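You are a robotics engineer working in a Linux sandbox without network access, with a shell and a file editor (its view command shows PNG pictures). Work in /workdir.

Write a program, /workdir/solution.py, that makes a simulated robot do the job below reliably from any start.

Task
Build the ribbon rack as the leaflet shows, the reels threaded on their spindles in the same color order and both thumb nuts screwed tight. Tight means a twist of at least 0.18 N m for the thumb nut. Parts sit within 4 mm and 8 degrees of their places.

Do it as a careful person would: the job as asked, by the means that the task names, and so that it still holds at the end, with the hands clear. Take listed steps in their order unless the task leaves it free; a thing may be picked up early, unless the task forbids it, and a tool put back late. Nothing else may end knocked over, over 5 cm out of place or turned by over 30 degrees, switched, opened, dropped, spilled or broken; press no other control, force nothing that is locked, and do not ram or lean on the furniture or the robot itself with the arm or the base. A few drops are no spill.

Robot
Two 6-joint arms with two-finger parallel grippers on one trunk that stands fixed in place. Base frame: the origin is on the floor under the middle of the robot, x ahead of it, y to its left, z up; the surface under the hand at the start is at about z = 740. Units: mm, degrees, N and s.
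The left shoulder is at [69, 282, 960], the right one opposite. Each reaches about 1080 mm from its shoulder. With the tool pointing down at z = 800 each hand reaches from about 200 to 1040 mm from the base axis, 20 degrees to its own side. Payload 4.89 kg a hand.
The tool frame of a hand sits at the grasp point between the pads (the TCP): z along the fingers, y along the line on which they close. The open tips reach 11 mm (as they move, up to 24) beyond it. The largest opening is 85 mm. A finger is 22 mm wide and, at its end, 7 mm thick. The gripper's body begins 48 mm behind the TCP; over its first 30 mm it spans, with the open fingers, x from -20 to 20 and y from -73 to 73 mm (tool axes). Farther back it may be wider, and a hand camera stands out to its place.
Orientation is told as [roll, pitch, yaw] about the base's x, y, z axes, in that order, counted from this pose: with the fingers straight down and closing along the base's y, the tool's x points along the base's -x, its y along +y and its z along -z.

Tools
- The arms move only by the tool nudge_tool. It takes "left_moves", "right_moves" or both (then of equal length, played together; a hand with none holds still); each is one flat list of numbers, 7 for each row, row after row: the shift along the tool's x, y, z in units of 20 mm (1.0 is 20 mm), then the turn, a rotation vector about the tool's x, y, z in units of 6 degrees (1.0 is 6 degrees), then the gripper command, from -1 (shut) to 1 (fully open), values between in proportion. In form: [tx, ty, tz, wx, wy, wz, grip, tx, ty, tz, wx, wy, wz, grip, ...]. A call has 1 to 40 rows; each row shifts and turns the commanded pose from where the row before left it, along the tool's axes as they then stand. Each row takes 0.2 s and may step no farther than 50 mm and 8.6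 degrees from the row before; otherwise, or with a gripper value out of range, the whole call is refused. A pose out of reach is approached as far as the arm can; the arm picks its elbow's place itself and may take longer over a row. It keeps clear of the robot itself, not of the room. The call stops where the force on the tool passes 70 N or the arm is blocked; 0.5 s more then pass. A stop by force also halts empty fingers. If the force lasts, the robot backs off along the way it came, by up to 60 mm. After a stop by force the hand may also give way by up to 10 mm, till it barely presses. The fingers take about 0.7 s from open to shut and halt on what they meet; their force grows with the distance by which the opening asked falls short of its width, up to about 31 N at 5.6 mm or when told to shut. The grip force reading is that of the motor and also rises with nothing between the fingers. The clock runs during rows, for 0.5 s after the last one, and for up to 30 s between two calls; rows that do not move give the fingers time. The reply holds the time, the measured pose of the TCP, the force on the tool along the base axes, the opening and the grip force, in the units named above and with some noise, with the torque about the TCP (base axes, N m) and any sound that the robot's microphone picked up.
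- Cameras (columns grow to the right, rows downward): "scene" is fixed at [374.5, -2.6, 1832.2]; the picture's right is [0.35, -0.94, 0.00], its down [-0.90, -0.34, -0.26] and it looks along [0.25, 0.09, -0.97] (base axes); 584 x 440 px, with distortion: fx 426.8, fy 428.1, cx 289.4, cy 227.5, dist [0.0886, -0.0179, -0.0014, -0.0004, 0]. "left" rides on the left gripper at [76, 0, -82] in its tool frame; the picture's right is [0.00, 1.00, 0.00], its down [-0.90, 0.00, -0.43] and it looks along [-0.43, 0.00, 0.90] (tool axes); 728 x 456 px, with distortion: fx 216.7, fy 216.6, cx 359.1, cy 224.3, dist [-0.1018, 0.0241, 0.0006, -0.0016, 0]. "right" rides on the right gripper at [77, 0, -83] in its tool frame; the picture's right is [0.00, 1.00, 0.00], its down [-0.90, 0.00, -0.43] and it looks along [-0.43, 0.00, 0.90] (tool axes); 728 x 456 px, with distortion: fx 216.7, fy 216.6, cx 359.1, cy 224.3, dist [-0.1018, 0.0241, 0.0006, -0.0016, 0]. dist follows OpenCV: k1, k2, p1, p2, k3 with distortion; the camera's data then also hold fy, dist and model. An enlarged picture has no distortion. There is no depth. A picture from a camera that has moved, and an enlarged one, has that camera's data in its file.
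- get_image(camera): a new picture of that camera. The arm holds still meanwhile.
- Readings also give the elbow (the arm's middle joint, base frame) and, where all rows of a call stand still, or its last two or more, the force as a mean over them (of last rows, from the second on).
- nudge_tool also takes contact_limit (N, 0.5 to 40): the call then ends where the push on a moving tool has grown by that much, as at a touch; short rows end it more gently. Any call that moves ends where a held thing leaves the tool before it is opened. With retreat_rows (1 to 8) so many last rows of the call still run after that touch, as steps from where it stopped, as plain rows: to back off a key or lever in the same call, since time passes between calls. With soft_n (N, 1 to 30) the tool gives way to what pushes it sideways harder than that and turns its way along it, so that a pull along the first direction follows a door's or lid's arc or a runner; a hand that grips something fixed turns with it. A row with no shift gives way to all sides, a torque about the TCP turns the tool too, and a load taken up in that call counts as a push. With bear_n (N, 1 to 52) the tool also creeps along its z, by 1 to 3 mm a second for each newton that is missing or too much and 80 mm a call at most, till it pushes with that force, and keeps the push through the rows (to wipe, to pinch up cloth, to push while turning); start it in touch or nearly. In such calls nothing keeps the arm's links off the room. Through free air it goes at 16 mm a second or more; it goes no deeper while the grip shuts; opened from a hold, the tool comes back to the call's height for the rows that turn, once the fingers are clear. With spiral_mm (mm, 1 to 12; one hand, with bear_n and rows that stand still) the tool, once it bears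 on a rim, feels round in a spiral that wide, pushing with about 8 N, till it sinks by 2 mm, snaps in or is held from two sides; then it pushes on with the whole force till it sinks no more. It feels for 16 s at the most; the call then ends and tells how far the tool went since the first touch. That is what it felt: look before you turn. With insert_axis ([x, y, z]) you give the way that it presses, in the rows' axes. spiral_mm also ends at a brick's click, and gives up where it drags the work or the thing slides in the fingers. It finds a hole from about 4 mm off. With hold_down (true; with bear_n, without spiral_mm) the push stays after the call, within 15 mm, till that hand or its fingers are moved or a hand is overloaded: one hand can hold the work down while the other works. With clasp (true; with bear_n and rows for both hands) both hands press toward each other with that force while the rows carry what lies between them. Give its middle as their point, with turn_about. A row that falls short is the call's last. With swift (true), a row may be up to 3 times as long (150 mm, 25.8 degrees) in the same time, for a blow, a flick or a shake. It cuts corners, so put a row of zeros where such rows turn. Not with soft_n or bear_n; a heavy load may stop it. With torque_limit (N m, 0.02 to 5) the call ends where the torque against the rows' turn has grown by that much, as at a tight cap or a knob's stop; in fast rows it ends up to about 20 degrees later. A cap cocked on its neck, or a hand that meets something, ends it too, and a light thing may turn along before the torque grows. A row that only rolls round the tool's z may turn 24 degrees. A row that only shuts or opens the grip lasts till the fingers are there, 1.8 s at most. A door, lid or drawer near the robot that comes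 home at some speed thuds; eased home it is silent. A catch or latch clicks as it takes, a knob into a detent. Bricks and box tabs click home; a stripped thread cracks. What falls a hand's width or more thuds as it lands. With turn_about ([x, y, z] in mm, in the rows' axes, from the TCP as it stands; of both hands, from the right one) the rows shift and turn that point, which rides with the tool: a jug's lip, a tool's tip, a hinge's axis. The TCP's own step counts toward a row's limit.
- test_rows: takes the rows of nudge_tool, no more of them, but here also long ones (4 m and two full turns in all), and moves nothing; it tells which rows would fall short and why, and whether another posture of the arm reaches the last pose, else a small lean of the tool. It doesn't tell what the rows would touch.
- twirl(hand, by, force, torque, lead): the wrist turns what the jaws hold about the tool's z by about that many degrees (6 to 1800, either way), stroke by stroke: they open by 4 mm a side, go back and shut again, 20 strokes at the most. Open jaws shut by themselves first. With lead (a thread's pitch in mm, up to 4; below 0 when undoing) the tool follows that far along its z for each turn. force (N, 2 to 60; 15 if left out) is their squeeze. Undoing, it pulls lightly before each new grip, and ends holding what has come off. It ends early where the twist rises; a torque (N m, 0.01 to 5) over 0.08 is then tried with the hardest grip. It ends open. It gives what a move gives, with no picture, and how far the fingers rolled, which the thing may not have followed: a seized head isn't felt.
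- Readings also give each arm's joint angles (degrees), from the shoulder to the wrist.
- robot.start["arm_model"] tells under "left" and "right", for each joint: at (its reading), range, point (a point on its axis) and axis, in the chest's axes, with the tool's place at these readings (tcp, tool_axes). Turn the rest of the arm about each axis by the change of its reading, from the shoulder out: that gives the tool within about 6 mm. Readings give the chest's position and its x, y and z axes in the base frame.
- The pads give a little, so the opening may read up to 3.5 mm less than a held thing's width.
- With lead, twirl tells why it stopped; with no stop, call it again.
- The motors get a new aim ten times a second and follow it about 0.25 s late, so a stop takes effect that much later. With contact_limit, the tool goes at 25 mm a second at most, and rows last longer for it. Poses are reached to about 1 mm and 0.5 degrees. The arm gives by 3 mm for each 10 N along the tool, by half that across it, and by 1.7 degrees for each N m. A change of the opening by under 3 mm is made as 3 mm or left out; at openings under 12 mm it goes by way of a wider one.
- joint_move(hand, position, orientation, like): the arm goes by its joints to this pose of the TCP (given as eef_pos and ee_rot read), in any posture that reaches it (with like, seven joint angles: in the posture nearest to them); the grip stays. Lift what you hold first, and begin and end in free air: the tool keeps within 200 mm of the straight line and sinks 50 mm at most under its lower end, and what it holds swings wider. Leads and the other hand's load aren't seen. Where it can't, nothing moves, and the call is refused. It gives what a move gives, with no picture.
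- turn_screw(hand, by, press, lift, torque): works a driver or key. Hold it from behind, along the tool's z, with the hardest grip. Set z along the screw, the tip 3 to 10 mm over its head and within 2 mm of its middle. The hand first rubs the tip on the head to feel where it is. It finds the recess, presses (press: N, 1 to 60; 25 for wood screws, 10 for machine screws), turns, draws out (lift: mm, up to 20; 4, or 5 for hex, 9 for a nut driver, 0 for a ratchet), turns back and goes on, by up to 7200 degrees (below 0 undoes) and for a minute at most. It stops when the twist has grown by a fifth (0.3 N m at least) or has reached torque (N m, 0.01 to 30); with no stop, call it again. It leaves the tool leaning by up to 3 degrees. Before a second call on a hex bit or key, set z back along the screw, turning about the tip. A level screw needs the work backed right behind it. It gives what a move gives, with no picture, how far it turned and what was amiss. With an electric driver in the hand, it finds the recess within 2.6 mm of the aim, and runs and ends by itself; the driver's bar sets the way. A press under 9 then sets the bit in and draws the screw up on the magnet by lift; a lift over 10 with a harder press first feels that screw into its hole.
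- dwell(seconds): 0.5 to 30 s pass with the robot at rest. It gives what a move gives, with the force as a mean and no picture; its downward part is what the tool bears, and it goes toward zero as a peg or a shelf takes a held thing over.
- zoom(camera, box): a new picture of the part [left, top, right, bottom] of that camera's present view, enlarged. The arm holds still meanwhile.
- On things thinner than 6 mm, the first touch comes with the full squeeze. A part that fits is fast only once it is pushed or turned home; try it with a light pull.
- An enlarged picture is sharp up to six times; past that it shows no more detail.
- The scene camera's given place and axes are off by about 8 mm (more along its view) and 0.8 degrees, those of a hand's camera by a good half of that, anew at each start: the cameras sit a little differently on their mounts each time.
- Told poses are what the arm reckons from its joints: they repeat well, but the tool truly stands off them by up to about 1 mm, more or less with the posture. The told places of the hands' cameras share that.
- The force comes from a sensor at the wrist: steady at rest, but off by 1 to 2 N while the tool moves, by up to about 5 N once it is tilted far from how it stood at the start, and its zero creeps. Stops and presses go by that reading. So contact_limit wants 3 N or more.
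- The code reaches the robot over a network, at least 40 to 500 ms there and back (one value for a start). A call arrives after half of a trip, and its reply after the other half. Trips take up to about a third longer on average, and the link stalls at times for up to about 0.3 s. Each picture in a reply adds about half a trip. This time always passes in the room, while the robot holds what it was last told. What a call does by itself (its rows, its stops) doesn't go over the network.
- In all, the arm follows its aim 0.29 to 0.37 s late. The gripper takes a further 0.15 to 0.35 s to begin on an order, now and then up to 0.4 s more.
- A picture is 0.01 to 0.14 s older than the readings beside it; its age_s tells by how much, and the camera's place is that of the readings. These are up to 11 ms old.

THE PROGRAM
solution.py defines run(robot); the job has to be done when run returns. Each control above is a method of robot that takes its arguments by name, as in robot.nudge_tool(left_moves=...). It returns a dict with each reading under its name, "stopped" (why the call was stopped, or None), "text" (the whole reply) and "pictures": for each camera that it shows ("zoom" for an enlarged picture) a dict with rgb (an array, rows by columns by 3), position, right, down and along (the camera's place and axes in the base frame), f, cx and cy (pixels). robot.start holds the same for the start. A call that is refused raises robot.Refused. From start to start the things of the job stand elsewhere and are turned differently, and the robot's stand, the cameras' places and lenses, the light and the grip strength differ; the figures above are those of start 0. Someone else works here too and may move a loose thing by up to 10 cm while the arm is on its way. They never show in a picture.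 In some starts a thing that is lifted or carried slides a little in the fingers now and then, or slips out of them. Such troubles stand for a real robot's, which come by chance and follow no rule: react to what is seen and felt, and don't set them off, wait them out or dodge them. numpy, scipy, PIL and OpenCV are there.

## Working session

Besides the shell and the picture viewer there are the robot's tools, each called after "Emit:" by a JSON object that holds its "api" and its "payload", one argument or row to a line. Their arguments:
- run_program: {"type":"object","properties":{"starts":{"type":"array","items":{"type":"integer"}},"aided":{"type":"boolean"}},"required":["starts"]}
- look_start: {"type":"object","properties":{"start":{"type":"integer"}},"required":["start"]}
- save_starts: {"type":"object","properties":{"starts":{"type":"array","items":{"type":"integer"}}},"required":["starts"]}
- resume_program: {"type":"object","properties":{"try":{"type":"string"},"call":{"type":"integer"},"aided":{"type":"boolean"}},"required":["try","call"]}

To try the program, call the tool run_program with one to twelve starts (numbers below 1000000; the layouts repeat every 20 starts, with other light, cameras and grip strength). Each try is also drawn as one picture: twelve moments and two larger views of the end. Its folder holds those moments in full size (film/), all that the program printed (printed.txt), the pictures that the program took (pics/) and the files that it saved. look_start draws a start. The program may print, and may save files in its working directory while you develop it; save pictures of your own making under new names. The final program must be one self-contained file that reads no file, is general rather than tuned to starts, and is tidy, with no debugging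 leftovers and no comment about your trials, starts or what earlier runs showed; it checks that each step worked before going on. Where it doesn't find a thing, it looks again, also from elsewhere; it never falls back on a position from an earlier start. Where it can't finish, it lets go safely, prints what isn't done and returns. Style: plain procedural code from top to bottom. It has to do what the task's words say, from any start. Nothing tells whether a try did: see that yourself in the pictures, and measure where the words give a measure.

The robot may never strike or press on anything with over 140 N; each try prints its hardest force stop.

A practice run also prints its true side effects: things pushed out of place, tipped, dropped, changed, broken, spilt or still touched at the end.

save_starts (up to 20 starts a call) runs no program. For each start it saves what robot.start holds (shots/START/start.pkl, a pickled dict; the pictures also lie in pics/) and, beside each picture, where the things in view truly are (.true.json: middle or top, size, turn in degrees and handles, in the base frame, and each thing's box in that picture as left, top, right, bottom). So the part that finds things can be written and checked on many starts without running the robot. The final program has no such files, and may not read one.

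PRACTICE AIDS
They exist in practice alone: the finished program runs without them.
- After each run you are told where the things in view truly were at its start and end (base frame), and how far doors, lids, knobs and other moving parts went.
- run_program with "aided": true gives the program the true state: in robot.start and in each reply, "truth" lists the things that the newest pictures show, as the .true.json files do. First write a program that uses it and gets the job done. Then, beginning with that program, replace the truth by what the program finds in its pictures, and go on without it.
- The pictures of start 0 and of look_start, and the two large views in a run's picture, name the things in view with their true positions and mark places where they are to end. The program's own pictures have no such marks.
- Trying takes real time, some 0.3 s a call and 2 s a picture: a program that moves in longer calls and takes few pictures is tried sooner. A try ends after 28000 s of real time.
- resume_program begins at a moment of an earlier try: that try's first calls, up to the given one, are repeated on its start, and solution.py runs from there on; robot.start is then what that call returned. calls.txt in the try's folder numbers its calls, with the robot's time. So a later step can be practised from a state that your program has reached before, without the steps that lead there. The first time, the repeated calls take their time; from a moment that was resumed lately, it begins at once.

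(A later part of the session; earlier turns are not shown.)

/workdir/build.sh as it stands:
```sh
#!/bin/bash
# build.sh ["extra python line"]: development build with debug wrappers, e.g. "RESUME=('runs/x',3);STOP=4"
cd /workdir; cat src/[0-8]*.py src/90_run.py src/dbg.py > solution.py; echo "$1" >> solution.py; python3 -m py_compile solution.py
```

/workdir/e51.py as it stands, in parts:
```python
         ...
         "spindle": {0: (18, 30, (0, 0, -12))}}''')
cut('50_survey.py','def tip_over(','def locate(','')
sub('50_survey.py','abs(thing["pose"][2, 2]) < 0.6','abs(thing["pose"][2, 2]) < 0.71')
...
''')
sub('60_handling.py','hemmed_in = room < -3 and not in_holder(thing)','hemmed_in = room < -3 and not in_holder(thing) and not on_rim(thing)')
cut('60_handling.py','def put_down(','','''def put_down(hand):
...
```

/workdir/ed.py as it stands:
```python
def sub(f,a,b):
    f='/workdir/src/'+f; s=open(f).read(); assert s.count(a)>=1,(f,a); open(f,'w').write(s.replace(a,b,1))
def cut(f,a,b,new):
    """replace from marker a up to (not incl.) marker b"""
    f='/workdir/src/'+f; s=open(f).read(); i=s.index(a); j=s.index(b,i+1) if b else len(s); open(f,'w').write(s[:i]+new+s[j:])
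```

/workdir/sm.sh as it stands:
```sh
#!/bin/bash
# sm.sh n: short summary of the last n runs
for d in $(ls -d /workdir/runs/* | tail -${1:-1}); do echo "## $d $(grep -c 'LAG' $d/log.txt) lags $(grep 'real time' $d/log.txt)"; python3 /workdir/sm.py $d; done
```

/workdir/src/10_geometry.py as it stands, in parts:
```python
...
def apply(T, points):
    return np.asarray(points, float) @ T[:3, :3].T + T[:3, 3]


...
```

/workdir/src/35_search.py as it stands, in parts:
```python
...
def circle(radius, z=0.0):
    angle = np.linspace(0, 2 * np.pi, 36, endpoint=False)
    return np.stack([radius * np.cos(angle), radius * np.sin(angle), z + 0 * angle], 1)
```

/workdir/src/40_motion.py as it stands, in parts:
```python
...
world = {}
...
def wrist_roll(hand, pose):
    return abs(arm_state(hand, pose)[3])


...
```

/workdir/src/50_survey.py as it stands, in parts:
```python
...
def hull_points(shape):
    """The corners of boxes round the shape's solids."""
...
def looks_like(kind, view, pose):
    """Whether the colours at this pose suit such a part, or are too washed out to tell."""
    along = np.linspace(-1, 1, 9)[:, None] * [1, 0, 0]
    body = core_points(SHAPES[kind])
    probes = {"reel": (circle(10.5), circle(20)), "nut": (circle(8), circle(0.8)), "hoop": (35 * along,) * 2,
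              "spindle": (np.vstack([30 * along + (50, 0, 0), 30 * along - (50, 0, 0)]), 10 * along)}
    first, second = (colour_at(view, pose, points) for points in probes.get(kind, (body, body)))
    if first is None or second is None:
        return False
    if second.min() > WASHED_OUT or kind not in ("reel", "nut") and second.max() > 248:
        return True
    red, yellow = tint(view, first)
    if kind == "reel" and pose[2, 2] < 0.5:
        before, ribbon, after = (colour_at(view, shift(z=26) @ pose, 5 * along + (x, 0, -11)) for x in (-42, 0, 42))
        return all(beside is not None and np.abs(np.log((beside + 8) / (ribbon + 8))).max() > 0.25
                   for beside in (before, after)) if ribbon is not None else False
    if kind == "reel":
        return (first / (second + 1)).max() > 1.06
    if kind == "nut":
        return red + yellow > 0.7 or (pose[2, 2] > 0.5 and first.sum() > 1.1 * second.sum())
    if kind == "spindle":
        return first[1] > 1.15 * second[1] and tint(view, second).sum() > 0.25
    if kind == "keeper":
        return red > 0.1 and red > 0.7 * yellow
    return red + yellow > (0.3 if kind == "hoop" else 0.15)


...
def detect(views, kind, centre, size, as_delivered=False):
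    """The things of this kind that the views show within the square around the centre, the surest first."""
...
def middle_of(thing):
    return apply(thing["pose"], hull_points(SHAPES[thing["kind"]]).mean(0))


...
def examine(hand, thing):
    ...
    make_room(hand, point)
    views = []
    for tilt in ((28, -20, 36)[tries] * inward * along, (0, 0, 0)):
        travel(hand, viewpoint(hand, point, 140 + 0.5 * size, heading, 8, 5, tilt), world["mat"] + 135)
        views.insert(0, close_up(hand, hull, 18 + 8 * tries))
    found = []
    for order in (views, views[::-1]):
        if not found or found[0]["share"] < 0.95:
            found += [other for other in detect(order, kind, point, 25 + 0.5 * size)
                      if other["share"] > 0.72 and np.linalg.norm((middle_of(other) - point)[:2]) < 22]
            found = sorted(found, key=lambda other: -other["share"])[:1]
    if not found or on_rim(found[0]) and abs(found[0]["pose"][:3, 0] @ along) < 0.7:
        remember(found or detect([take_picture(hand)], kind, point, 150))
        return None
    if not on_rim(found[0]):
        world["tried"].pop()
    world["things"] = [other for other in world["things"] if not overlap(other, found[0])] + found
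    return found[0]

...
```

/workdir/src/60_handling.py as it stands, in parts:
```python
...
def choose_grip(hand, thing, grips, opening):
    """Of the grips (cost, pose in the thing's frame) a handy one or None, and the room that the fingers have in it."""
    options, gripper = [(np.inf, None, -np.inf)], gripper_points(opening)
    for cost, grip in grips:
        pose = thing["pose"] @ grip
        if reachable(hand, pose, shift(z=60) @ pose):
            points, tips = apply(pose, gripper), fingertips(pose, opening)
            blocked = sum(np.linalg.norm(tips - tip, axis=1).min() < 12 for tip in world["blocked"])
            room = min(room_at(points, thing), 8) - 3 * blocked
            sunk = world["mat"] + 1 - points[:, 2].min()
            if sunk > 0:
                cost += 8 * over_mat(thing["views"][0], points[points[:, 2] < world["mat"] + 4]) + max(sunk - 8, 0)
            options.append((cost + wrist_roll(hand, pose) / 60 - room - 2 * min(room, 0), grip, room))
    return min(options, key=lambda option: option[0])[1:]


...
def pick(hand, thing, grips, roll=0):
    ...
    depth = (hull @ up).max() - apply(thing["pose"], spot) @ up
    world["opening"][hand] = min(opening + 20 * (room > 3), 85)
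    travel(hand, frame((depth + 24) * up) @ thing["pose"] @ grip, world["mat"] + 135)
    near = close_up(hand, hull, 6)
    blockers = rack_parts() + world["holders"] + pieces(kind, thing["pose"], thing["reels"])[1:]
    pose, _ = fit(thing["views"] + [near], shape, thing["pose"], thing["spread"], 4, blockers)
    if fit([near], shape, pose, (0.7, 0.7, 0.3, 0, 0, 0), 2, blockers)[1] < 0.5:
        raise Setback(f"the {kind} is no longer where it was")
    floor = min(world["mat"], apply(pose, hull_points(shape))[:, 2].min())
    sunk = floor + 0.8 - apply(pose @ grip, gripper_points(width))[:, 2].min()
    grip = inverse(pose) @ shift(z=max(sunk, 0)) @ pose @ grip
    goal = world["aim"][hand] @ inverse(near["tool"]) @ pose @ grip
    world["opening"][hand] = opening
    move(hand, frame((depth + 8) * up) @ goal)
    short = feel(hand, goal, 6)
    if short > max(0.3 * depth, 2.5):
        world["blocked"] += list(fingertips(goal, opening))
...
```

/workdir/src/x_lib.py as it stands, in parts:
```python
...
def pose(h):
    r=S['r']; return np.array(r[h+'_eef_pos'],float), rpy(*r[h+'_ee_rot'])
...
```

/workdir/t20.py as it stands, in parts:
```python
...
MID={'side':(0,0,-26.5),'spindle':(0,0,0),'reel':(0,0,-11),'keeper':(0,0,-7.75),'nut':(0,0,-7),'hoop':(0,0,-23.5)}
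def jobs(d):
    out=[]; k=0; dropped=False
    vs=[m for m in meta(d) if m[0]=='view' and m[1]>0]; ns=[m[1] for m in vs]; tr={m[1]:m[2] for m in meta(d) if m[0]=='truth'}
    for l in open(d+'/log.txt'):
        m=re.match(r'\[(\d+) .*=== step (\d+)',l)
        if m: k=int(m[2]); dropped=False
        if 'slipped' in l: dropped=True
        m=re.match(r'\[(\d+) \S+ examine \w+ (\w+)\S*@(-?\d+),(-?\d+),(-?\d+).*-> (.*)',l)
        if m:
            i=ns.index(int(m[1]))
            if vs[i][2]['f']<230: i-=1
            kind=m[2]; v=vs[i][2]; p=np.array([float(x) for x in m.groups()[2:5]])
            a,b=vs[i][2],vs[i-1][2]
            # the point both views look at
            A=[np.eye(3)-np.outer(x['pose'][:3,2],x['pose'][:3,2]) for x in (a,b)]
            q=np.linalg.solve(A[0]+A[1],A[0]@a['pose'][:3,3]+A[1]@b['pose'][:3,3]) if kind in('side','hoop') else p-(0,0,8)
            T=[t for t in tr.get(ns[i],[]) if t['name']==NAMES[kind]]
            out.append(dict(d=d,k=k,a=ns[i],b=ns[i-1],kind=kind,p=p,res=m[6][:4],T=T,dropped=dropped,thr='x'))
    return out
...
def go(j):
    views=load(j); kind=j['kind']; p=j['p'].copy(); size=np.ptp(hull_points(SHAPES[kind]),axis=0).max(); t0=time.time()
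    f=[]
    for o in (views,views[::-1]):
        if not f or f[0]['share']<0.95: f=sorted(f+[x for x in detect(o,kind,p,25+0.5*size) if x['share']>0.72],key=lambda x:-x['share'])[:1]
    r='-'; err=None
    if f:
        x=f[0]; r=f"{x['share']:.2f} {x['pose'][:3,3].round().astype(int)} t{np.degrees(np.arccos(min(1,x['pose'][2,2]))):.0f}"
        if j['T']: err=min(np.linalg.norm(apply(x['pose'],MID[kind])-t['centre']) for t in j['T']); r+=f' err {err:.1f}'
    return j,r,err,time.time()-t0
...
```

```bash
cd /workdir && cat > e52.py <<'E'
from ed import *
sub('50_survey.py','''    probes = {"reel": (circle(10.5), circle(20)), "nut": (circle(8), circle(0.8)), "hoop": (35 * along,) * 2,
''','''    probes = {"reel": (circle(10.5), circle(20)), "hoop": (35 * along,) * 2,
              "nut": (circle(8.5, -4.7), circle(0.8, -14 * (pose[2, 2] < 0))),
''')
sub('50_survey.py','(pose[2, 2] > 0.5 and first.sum() > 1.1 * second.sum())','(abs(pose[2, 2]) > 0.5 and first.sum() > 1.1 * second.sum())')
sub('60_handling.py','''            options.append((cost + wrist_roll(hand, pose) / 60 - room - 2 * min(room, 0), grip, room))''','''            cost += wrist_roll(hand, pose) / 60 + 6 * abs(pose[2, 1]) - room - 2 * min(room, 0)
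            options.append((cost, grip, room))''')
sub('60_handling.py','floor = min(world["mat"], apply(pose, hull_points(shape))[:, 2].min())','floor = np.clip(apply(pose, hull_points(shape))[:, 2].min(), world["mat"] - 8, world["mat"])')
E
python3 e52.py; python3 t22.py 4 5 11 | cut -c1-150; sed -i "s/x\['share'\]>0.72/x['share']>THR/; s/^def jobs(d)/THR=0.62\ndef jobs(d)/" t20.py; timeout 560 python3 t20.py N | cut -c1-200
```

```text
(38, 205, 7, 645, 643, 'nut') ([],) 3s
    ['1.00/0.96 [ 604 -236  754] t180 d9', '0.89/0.88 [ 604 -236  751] t1 d99', '0.87/0.83 [ 603 -236  751] t3 d17']
    ['1.00/0.94 [ 604 -236  754] t180 d-7', '0.87/0.76 [ 603 -236  750] t6 d54', '0.87/0.80 [ 603 -236  751] t3 d16']
(38, 205, 7, 694, 692, 'nut') ([],) 2s
    ['0.98/0.95 [ 604 -239  754] t180 d144', '0.84/0.81 [ 603 -239  750] t5 d66', '0.84/0.85 [ 604 -239  751] t2 d57']
    ['0.98/0.92 [ 604 -239  754] t180 d142', '0.86/0.80 [ 604 -239  751] t2 d95', '0.84/0.78 [ 604 -239  750] t5 d69']
(40, 222, 8, 528, 526, 'nut') () 5s
    ['0.95/0.89 [ 521 -259  753] t90 d178', '0.60/0.58 [ 521 -258  747] t30 d175', '0.60/0.58 [ 520 -259  755] t180 d-89']
    ['0.96/0.83 [ 521 -259  753] t90 d178', '0.63/0.57 [ 521 -259  746] t30 d167', '0.61/0.60 [ 522 -257  747] t180 d-147']
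93 48
N 038/213 643 hoop [737 112 816] ('ho None | 0.68 [767 194 764] t24 err 191.9
N 032/213 948 keeper [736 -39 783] None None | 0.63 [734 -35 830] t4 err 22.6
N 038/214 513 keeper [746  -6 764] None None | 0.64 [770 -15 781] t82 err 75.5
N 45 48 time 557
```

```bash
cd /workdir && python3 - <<'E'
from ed import *
sub('50_survey.py','''            found += [other for other in detect(order, kind, point, 25 + 0.5 * size)
                      if other["share"] > 0.72 and np.linalg.norm((middle_of(other) - point)[:2]) < 22]
''','''            found += [other for other in detect(order, kind, point, 25 + 0.5 * size)
                      if other["share"] > 0.72 - 0.03 * tries and np.linalg.norm((middle_of(other) - point)[:2]) < 22]
''')
E
sed -i 's/^THR=0.62/THR=0.72/' t20.py; ./build.sh "MAXSET=14;LIMIT=850" && python3 -m pyflakes solution.py 2>/dev/null | head
```

```text
(no output)
```

Emit:
{"api": "run_program", "payload": {
  "starts": [242,259,265,253,220,221],
  "aided": true
}}

```text
start 242: the program ran to its end; ended at 1660 s after 617 calls; force stops 0; side effects: none; picture: runs/043_start242/film.png
truly, at the start (base frame, mm): rack base middle [735.0, -50.0, 759.0], turned -90.0 degrees; slotted side middle [775.0, 105.0, 793.0], turned -90.0 degrees; keeper strip middle [637.0, 147.0, 756.0], turned 2.0 degrees; slotted side middle [775.0, 165.0, 793.0], turned -90.0 degrees; keeper strip middle [628.0, 351.0, 756.0], turned -153.0 degrees; spindle middle [765.0, 286.0, 765.0], turned 90.0 degrees; ribbon reel middle [864.0, -315.0, 759.0], turned -178.0 degrees; ribbon reel middle [586.0, -187.0, 759.0], turned -32.0 degrees; ribbon reel middle [628.0, -286.0, 759.0], turned 51.0 degrees; ribbon reel middle [800.0, -230.0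, 759.0], turned -90.0 degrees; spindle middle [765.0, 336.0, 765.0], turned 90.0 degrees; ribbon reel middle [571.0, -395.0, 759.0], turned 42.0 degrees; ribbon reel middle [781.0, -377.0, 759.0], turned -47.0 degrees; ribbon reel middle [715.0, -204.0, 759.0], turned -80.0 degrees; ribbon reel middle [735.0, -492.0, 757.0], turned 12.0 degrees; guide hoop middle [585.0, 135.0, 774.0], turned -90.0 degrees
truly, at the end (base frame, mm): rack base middle [735.0, -50.0, 759.0], turned -90.0 degrees; slotted side middle [747.0, -119.0, 797.0], turned -90.0 degrees; keeper strip middle [747.0, -120.0, 825.0], turned -90.0 degrees; slotted side middle [748.0, 19.0, 797.0], turned -90.0 degrees; keeper strip middle [747.0, 19.0, 825.0], turned -90.0 degrees; spindle middle [784.0, -50.0, 805.0], turned 180.0 degrees; ribbon reel middle [712.0, -2.0, 803.0], turned 179.0 degrees; ribbon reel middle [712.0, -24.0, 803.0], turned 179.0 degrees; ribbon reel middle [711.0, -74.0, 803.0], turned 180.0 degrees; ribbon reel middle [711.0, -96.0, 803.0], turned 0.0 degrees; spindle middle [712.0, -49.0, 805.0], turned 179.0 degrees; ribbon reel middle [784.0, -3.0, 803.0], turned 0.0 degrees; ribbon reel middle [784.0, -25.0, 803.0], turned 180.0 degrees; ribbon reel middle [784.0, -75.0, 803.0], turned 0.0 degrees; ribbon reel middle [783.0, -97.0, 803.0], turned 0.0 degrees; guide hoop middle [662.0, -50.0, 778.0], turned -90.0 degrees
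The ribbon rack is built.

start 259: the program ran to its end; ended at 2294 s after 850 calls; force stops 0; side effects: ribbon strip on the floor; ribbon cheek on the floor; ribbon nut on the floor; picture: runs/043_start259/film.png
truly, at the start (base frame, mm): rack base middle [585.0, -50.0, 759.0], turned -90.0 degrees; slotted side middle [625.0, 105.0, 793.0], turned -90.0 degrees; keeper strip middle [479.0, 389.0, 752.0], turned -9.0 degrees; slotted side middle [625.0, 165.0, 793.0], turned -90.0 degrees; keeper strip middle [511.0, 201.0, 756.0], turned 162.0 degrees; spindle middle [615.0, 286.0, 765.0], turned 90.0 degrees; ribbon reel middle [850.0, -272.0, 751.0], turned 35.0 degrees; ribbon reel middle [456.0, -254.0, 759.0], turned 120.0 degrees; ribbon reel middle [542.0, -448.0, 759.0], turned 127.0 degrees; ribbon reel middle [646.0, -218.0, 759.0], turned 12.0 degrees; spindle middle [615.0, 336.0, 765.0], turned 90.0 degrees; ribbon reel middle [395.0, -360.0, 759.0], turned 57.0 degrees; ribbon reel middle [653.0, -446.0, 759.0], turned 155.0 degrees; ribbon reel middle [408.0, -114.0, 759.0], turned -137.0 degrees; ribbon reel middle [575.0, -324.0, 759.0], turned -20.0 degrees; guide hoop middle [435.0, 135.0, 774.0], turned -90.0 degrees
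truly, at the end (base frame, mm): rack base middle [521.0, -105.0, 759.0], turned -61.0 degrees; slotted side middle [566.0, -159.0, 797.0], turned -61.0 degrees; keeper strip middle [235.0, -298.0, 11.0], turned -7.0 degrees; slotted side middle [208.0, -294.0, 10.0], turned -9.0 degrees; keeper strip middle [566.0, -159.0, 825.0], turned 119.0 degrees; spindle middle [539.0, -51.0, 796.0], turned -148.0 degrees; ribbon reel middle [455.0, -290.0, 777.0], turned 173.0 degrees; ribbon reel middle [460.0, -267.0, 778.0], turned 156.0 degrees; ribbon reel middle [484.0, -169.0, 798.0], turned 168.0 degrees; ribbon reel middle [489.0, -148.0, 799.0], turned -8.0 degrees; spindle middle [468.0, -235.0, 786.0], turned -4.0 degrees; ribbon reel middle [512.0, -10.0, 797.0], turned 33.0 degrees; ribbon reel middle [526.0, -29.0, 797.0], turned -145.0 degrees; ribbon reel middle [555.0, -78.0, 797.0], turned 31.0 degrees; ribbon reel middle [568.0, -97.0, 797.0], turned 33.0 degrees; guide hoop middle [435.0, 135.0, 774.0], turned -90.0 degrees
limit')
                                    ^^^^^^^^^^^^^^^^^^^^^^^^^^^^^^^
RuntimeError: dev limit

start 265: the program ran to its end; ended at 1279 s after 624 calls; force stops 0; side effects: none; picture: runs/043_start265/film.png
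truly, at the start (base frame, mm): rack base middle [735.0, -50.0, 759.0], turned -90.0 degrees; slotted side middle [775.0, 105.0, 793.0], turned -90.0 degrees; keeper strip middle [536.0, 90.0, 756.0], turned -11.0 degrees; slotted side middle [775.0, 165.0, 793.0], turned -90.0 degrees; keeper strip middle [560.0, 310.0, 752.0], turned -76.0 degrees; spindle middle [765.0, 286.0, 765.0], turned 90.0 degrees; ribbon reel middle [795.0, -333.0, 759.0], turned -105.0 degrees; ribbon reel middle [626.0, -194.0, 759.0], turned -101.0 degrees; ribbon reel middle [596.0, -435.0, 759.0], turned -69.0 degrees; ribbon reel middle [810.0, -198.0, 759.0], turned -103.0 degrees; spindle middle [765.0, 336.0, 765.0], turned 90.0 degrees; ribbon reel middle [542.0, -199.0, 759.0], turned 79.0 degrees; ribbon reel middle [798.0, -460.0, 759.0], turned -138.0 degrees; ribbon reel middle [723.0, -190.0, 759.0], turned -93.0 degrees; ribbon reel middle [714.0, -313.0, 759.0], turned -173.0 degrees; guide hoop middle [585.0, 135.0, 774.0], turned -90.0 degrees
truly, at the end (base frame, mm): rack base middle [716.0, -23.0, 759.0], turned -101.0 degrees; slotted side middle [532.0, 287.0, 756.0], turned -180.0 degrees; keeper strip middle [560.0, 286.0, 758.0], turned -164.0 degrees; slotted side middle [742.0, 42.0, 797.0], turned -101.0 degrees; keeper strip middle [776.0, 159.0, 770.0], turned 54.0 degrees; spindle middle [624.0, 66.0, 774.0], turned -47.0 degrees; ribbon reel middle [707.0, 234.0, 776.0], turned -136.0 degrees; ribbon reel middle [687.0, 256.0, 776.0], turned -134.0 degrees; ribbon reel middle [639.0, 305.0, 776.0], turned 48.0 degrees; ribbon reel middle [614.0, 329.0, 775.0], turned 44.0 degrees; spindle middle [657.0, 286.0, 775.0], turned 44.0 degrees; ribbon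 reel middle [688.0, -368.0, 776.0], turned -69.0 degrees; ribbon reel middle [582.0, 27.0, 775.0], turned 137.0 degrees; ribbon reel middle [670.0, 109.0, 775.0], turned 138.0 degrees; ribbon reel middle [691.0, 138.0, 775.0], turned 169.0 degrees; guide hoop middle [585.0, 135.0, 774.0], turned -90.0 degrees
Stopped, as the nut slipped out of the right hand. Not done: the right thumb nut, the left thumb nut, the guide hoop.

start 253: the program ran to its end; ended at 1387 s after 536 calls; force stops 0; side effects: none; picture: runs/043_start253/film.png
truly, at the start (base frame, mm): rack base middle [735.0, 50.0, 759.0], turned -90.0 degrees; slotted side middle [775.0, 205.0, 793.0], turned -90.0 degrees; keeper strip middle [542.0, 288.0, 756.0], turned -175.0 degrees; slotted side middle [775.0, 265.0, 793.0], turned -90.0 degrees; keeper strip middle [535.0, 478.0, 752.0], turned 9.0 degrees; spindle middle [765.0, 386.0, 765.0], turned 90.0 degrees; ribbon reel middle [881.0, -231.0, 756.0], turned 106.0 degrees; ribbon reel middle [710.0, -352.0, 759.0], turned -19.0 degrees; ribbon reel middle [694.0, -231.0, 759.0], turned -33.0 degrees; ribbon reel middle [785.0, -151.0, 759.0], turned 87.0 degrees; spindle middle [765.0, 436.0, 765.0], turned 90.0 degrees; ribbon reel middle [524.0, -126.0, 757.0], turned -93.0 degrees; ribbon reel middle [816.0, -350.0, 759.0], turned -79.0 degrees; ribbon reel middle [681.0, -125.0, 759.0], turned 33.0 degrees; ribbon reel middle [582.0, -322.0, 759.0], turned -34.0 degrees; guide hoop middle [585.0, 235.0, 774.0], turned -90.0 degrees
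truly, at the end (base frame, mm): rack base middle [735.0, 50.0, 759.0], turned -90.0 degrees; slotted side middle [748.0, -19.0, 797.0], turned -90.0 degrees; keeper strip middle [748.0, -19.0, 825.0], turned -90.0 degrees; slotted side middle [748.0, 119.0, 797.0], turned -90.0 degrees; keeper strip middle [749.0, 120.0, 825.0], turned -90.0 degrees; spindle middle [711.0, 48.0, 805.0], turned 180.0 degrees; ribbon reel middle [712.0, 95.0, 803.0], turned 0.0 degrees; ribbon reel middle [711.0, 73.0, 803.0], turned 180.0 degrees; ribbon reel middle [711.0, 23.0, 803.0], turned 0.0 degrees; ribbon reel middle [711.0, 1.0, 803.0], turned 180.0 degrees; spindle middle [783.0, 48.0, 805.0], turned 180.0 degrees; ribbon reel middle [783.0, 95.0, 803.0], turned -180.0 degrees; ribbon reel middle [783.0, 73.0, 803.0], turned 180.0 degrees; ribbon reel middle [783.0, 23.0, 803.0], turned 180.0 degrees; ribbon reel middle [783.0, 1.0, 803.0], turned 0.0 degrees; guide hoop middle [662.0, 51.0, 778.0], turned -90.0 degrees
The ribbon rack is built.

start 220: the program ran to its end; ended at 1406 s after 560 calls; force stops 0; side effects: none; picture: runs/043_start220/film.png
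truly, at the start (base frame, mm): rack base middle [735.0, 50.0, 759.0], turned -90.0 degrees; slotted side middle [775.0, 205.0, 793.0], turned -90.0 degrees; keeper strip middle [732.0, 344.0, 756.0], turned 84.0 degrees; slotted side middle [775.0, 265.0, 793.0], turned -90.0 degrees; keeper strip middle [628.0, 466.0, 752.0], turned -15.0 degrees; spindle middle [765.0, 386.0, 765.0], turned 90.0 degrees; ribbon reel middle [770.0, -230.0, 759.0], turned 25.0 degrees; ribbon reel middle [600.0, -130.0, 759.0], turned -90.0 degrees; ribbon reel middle [544.0, -47.0, 759.0], turned 87.0 degrees; ribbon reel middle [817.0, -106.0, 759.0], turned 94.0 degrees; spindle middle [765.0, 436.0, 765.0], turned 90.0 degrees; ribbon reel middle [634.0, -246.0, 759.0], turned 149.0 degrees; ribbon reel middle [787.0, -325.0, 759.0], turned -48.0 degrees; ribbon reel middle [700.0, -130.0, 759.0], turned -90.0 degrees; ribbon reel middle [621.0, -355.0, 759.0], turned 159.0 degrees; guide hoop middle [585.0, 235.0, 774.0], turned -90.0 degrees
truly, at the end (base frame, mm): rack base middle [737.0, 53.0, 759.0], turned -91.0 degrees; slotted side middle [749.0, -16.0, 797.0], turned -90.0 degrees; keeper strip middle [748.0, -15.0, 825.0], turned 89.0 degrees; slotted side middle [750.0, 122.0, 797.0], turned -91.0 degrees; keeper strip middle [750.0, 122.0, 825.0], turned -90.0 degrees; spindle middle [785.0, 53.0, 805.0], turned -1.0 degrees; ribbon reel middle [715.0, 101.0, 803.0], turned -1.0 degrees; ribbon reel middle [714.0, 79.0, 803.0], turned 179.0 degrees; ribbon reel middle [714.0, 29.0, 803.0], turned 179.0 degrees; ribbon reel middle [713.0, 7.0, 803.0], turned 179.0 degrees; spindle middle [714.0, 54.0, 805.0], turned 179.0 degrees; ribbon reel middle [786.0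, 100.0, 803.0], turned -1.0 degrees; ribbon reel middle [785.0, 78.0, 803.0], turned 179.0 degrees; ribbon reel middle [784.0, 28.0, 803.0], turned -1.0 degrees; guide hoop middle [664.0, 55.0, 778.0], turned -91.0 degrees; thumb nut middle [750.0, 122.0, 840.0], turned -48.0 degrees
The ribbon rack is built.

start 221: the program ran to its end; ended at 1382 s after 545 calls; force stops 0; side effects: none; picture: runs/043_start221/film.png
truly, at the start (base frame, mm): rack base middle [676.0, -46.0, 759.0], turned -91.0 degrees; slotted side middle [719.0, 108.0, 793.0], turned -91.0 degrees; keeper strip middle [492.0, 168.0, 756.0], turned 165.0 degrees; slotted side middle [720.0, 168.0, 793.0], turned -91.0 degrees; keeper strip middle [671.0, 229.0, 756.0], turned -66.0 degrees; spindle middle [712.0, 289.0, 765.0], turned 89.0 degrees; ribbon reel middle [736.0, -317.0, 759.0], turned -91.0 degrees; ribbon reel middle [485.0, -176.0, 759.0], turned 111.0 degrees; ribbon reel middle [511.0, -403.0, 759.0], turned 57.0 degrees; ribbon reel middle [738.0, -227.0, 759.0], turned -91.0 degrees; spindle middle [713.0, 339.0, 765.0], turned 89.0 degrees; ribbon reel middle [512.0, -309.0, 759.0], turned -173.0 degrees; ribbon reel middle [785.0, -407.0, 759.0], turned 123.0 degrees; ribbon reel middle [625.0, -197.0, 759.0], turned 108.0 degrees; ribbon reel middle [608.0, -323.0, 759.0], turned -35.0 degrees; guide hoop middle [530.0, 142.0, 774.0], turned -91.0 degrees
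truly, at the end (base frame, mm): rack base middle [677.0, -46.0, 759.0], turned -91.0 degrees; slotted side middle [690.0, -115.0, 797.0], turned -91.0 degrees; keeper strip middle [692.0, 23.0, 825.0], turned 89.0 degrees; slotted side middle [692.0, 23.0, 797.0], turned -90.0 degrees; keeper strip middle [690.0, -115.0, 825.0], turned -90.0 degrees; spindle middle [727.0, -49.0, 805.0], turned -1.0 degrees; ribbon reel middle [656.0, 1.0, 803.0], turned 179.0 degrees; ribbon reel middle [656.0, -21.0, 803.0], turned -1.0 degrees; ribbon reel middle [655.0, -71.0, 803.0], turned 179.0 degrees; ribbon reel middle [654.0, -93.0, 803.0], turned -1.0 degrees; spindle middle [656.0, -46.0, 805.0], turned -1.0 degrees; ribbon reel middle [728.0, -2.0, 803.0], turned 179.0 degrees; ribbon reel middle [728.0, -24.0, 803.0], turned -1.0 degrees; ribbon reel middle [727.0, -74.0, 803.0], turned 179.0 degrees; ribbon reel middle [727.0, -96.0, 803.0], turned -1.0 degrees; guide hoop middle [605.0, -44.0, 778.0], turned -91.0 degrees
The ribbon rack is built.
```

```bash
cd /workdir && ./sm.sh 6 | cut -c1-1100
```

```text
## /workdir/runs/043_start220 17 lags [560 1406s] real time 1004.6260757446289
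0:are  | 40:side h1.11  | 62:side h16.45 sp15.5 <<99 the left side does not sit in its place>> h1.6  | 124:spindle <<135 the left hand did not get there: it is out of reach>> h-1.48  | 263:spindle 388:held(spindle 0.7 TE1.5) 390:held(spindle 0.74 TE1.0) h-0.88  | 398:keeper h-0.59  | 432:keeper h-0.41  | 462:nut h0.02 tw920 tw900 tw83T  | 496:nut h0.01 tw920 tw900 tw106T  | 530:hoop h0.68
## /workdir/runs/043_start221 4 lags [545 1382s] real time 1053.0248947143555
0:are  | 40:side h0.94  | 63:side h0.56  | 87:spindle h0.86  | 217:spindle h0.96  | 347:keeper (thud) <<358 the keeper left hand>> <<368 the keeper is no longer where it was>> 376:None(keeper@697,119,764) h-0.46  | 405:keeper 409:room-0.5 h-0.38  | 435:nut h0.46 tw920 tw900 tw104T  | 474:nut h0.47 tw920 tw900 tw80T  | 511:hoop h0.57
## /workdir/runs/043_start242 15 lags [617 1660s] real time 1332.8881618976593
0:are  | 40:side h-0.09  | 69:side h1.12  | 91:spindle h-0.69  | 223:spindle 265:ex(reel/red@ 1.11 [('0.21', '0.33')]) h1.22  | 356:keeper h0.3  | 390:keeper h0.23  | 423:nut h3.73 sp4.3 tw930 tw900 tw78T  | 462:nut S*7 485:None(nut@786,33,841) S*3 495:ex(nut@972,3 0.74 []) <<497 the nut is no longer where it was>> 504:ex(nut@966,3 0.73 []) <<506 the nut is no longer where it was>> 514:None(nut@965,366,776) 519:None(nut@964,366,780) 524:None(nut@972,-241,759) 529:None(nut@769,-2,846) 534:None(nut@772,-142,784) 548:put_down 548:lay_flat S h0.19 tw920 tw900 tw102T  | 584:hoop h1.02
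## /workdir/runs/043_start253 17 lags [536 1386s] real time 1042.5467982292175
0:are  | 40:side h-0.03  | 64:side h0.19  | 92:spindle <<109 the reel is no longer where it was>> 116:None(reel/purple@816,-350,770) h0.56  | 239:spindle h0.33  | 375:keeper h-0.05  | 403:keeper h-0.07  | 435:nut h3.49 sp3.8 tw920 tw910 tw102T  | 472:nut h1.12 tw920 tw900 tw102T  | 506:hoop h0.28
## /workdir/runs/043_start259 25 lags [851 2294s] real time 1864.843117237091
0:are  | 40:side h0.53  | 69:side h15.98 sp16.2  | 94:spindle h1.04  | 235:spindle h-0.16  | 374:keeper h1.19  | 403:keeper h1.41  | 435:nut h6.39 sp5.2 tw920 tw900 tw105T  | 474:nut 480:None(nut@378,-192,758) 494:put_down 494:lay_flat h0.49 <<517 the nut does not sink onto the stud>> h0.44 <<535 the nut does not sink onto the stud>> 541:put_down h0.6 <<564 the nut does not sink onto the stud>> 580:base0.77 586:sight0.0 <<586 the left side is not seen in its place>> (thud) 591:put_down 596:None(nut@391,-294,762) S*4 612:None(nut@481,-106,835) S*12 645:None(nut@520,-166,839) 651:None(nut@535,15,840) 659:None(nut@499,-109,835) 665:None(nut@844,60,761) 669:ex(nut@863,1 0.75 []) <<671 the nut is no longer where it was>> 679:None(nut@300,301,740) 684:None(nut@879,121,740) 689:None(nut@921,73,761) <<689 the left hand cannot look at [1095.   58.  759.]>> 696:None(nut@442,-300,759) 702:None(nut@461,-103,846) 707:None(nut@588,-189,781) 712:None(nut@570,-100,851) 717:None(nut@588,-88,836) 723:None(nut@438,138,752) S*16 768:None(nut@513,-96,846) 774:None(nut@563,50,832) 779:None(nut@560,14,841)
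## /workdir/runs/043_start265 12 lags [624 1279s] real time 962.9918222427368
0:are  | 43:side h0.56  | 72:side h0.92  | 96:spindle h-0.07  | 230:spindle h0.64  | 366:keeper h-0.86  | 395:keeper h-0.35  | 424:nut h0.14 <<446 the nut does not sink onto the stud>> <<460 the left hand did not get there: it presses on something>> 467:put_down 471:None(nut@583,285,761) 494:sight0.15 <<494 the right side is not seen in its place>> 506:sight0.14 <<506 the right side is not seen in its place>> 511:put_down 527:sight0.15 <<527 the right side is not seen in its place>> 539:sight0.13 <<539 the right side is not seen in its place>> 544:put_down 560:sight0.13 <<560 the right side is not seen in its place>> 572:sight0.12 <<572 the right side is not seen in its place>> 577:put_down 593:sight0.14 <<593 the right side is not seen in its place>> 605:sight0.15 <<605 the right side is not seen in its place>> 610:put_down <<620 the nut right hand>>
```

```bash
cd /workdir && ls && wc -l src/*.py && cat lg.sh sm.sh build.sh
```

```text
__pycache__
build.sh
dev.py
e1.py
e40.py
e41.py
e42.py
e43.py
e44.py
e45.py
e46.py
e47.py
e48.py
e49.py
e50.py
e51.py
e52.py
ed.py
jobs20.pkl
lg.sh
mont.py
pics
runs
sheet.py
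shots
slips.py
sm.py
sm.sh
solution.py
src
src_bak_1224_1830
src_bak_1224_2100
start0
t1.py
t10.py
t11.py
t12.py
t13.py
t14.py
t15.py
t2.py
t20.py
t21.py
t22.py
t3.py
t4.py
t5.py
t6.py
t7.py
t8.py
t8b.py
t9.py
t_cal.py
tr.py
v
    10 src/00_head.py
    59 src/10_geometry.py
   124 src/20_shapes.py
    70 src/25_design.py
   196 src/30_vision.py
    71 src/35_search.py
   232 src/40_motion.py
   441 src/50_survey.py
   244 src/60_handling.py
   317 src/70_steps.py
    62 src/90_run.py
   133 src/dbg.py
    12 src/x_gather.py
    47 src/x_lib.py
  2018 total
#!/bin/bash
# lg.sh [dir] [width]: log of a run
d=${1:-$(ls -d /workdir/runs/* | tail -1)}; grep -v "^  \|^Trace\|^$" $d/log.txt | sed 's/  */ /g; s/\[ /[/g; s/ \]/]/g; s/np.float[36][24]//g; s/call nudge_tool//; s/contact_limit/lim/; s/; the commanded pose now lies.*//; s/stopped in row/row/; s/ (\(left\|right\) hand)//;s/ M \[[^]]*\]//' | cut -c1-${2:-200}
#!/bin/bash
# sm.sh n: short summary of the last n runs
for d in $(ls -d /workdir/runs/* | tail -${1:-1}); do echo "## $d $(grep -c 'LAG' $d/log.txt) lags $(grep 'real time' $d/log.txt)"; python3 /workdir/sm.py $d; done
#!/bin/bash
# build.sh ["extra python line"]: development build with debug wrappers, e.g. "RESUME=('runs/x',3);STOP=4"
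cd /workdir; cat src/[0-8]*.py src/90_run.py src/dbg.py > solution.py; echo "$1" >> solution.py; python3 -m py_compile solution.py
```

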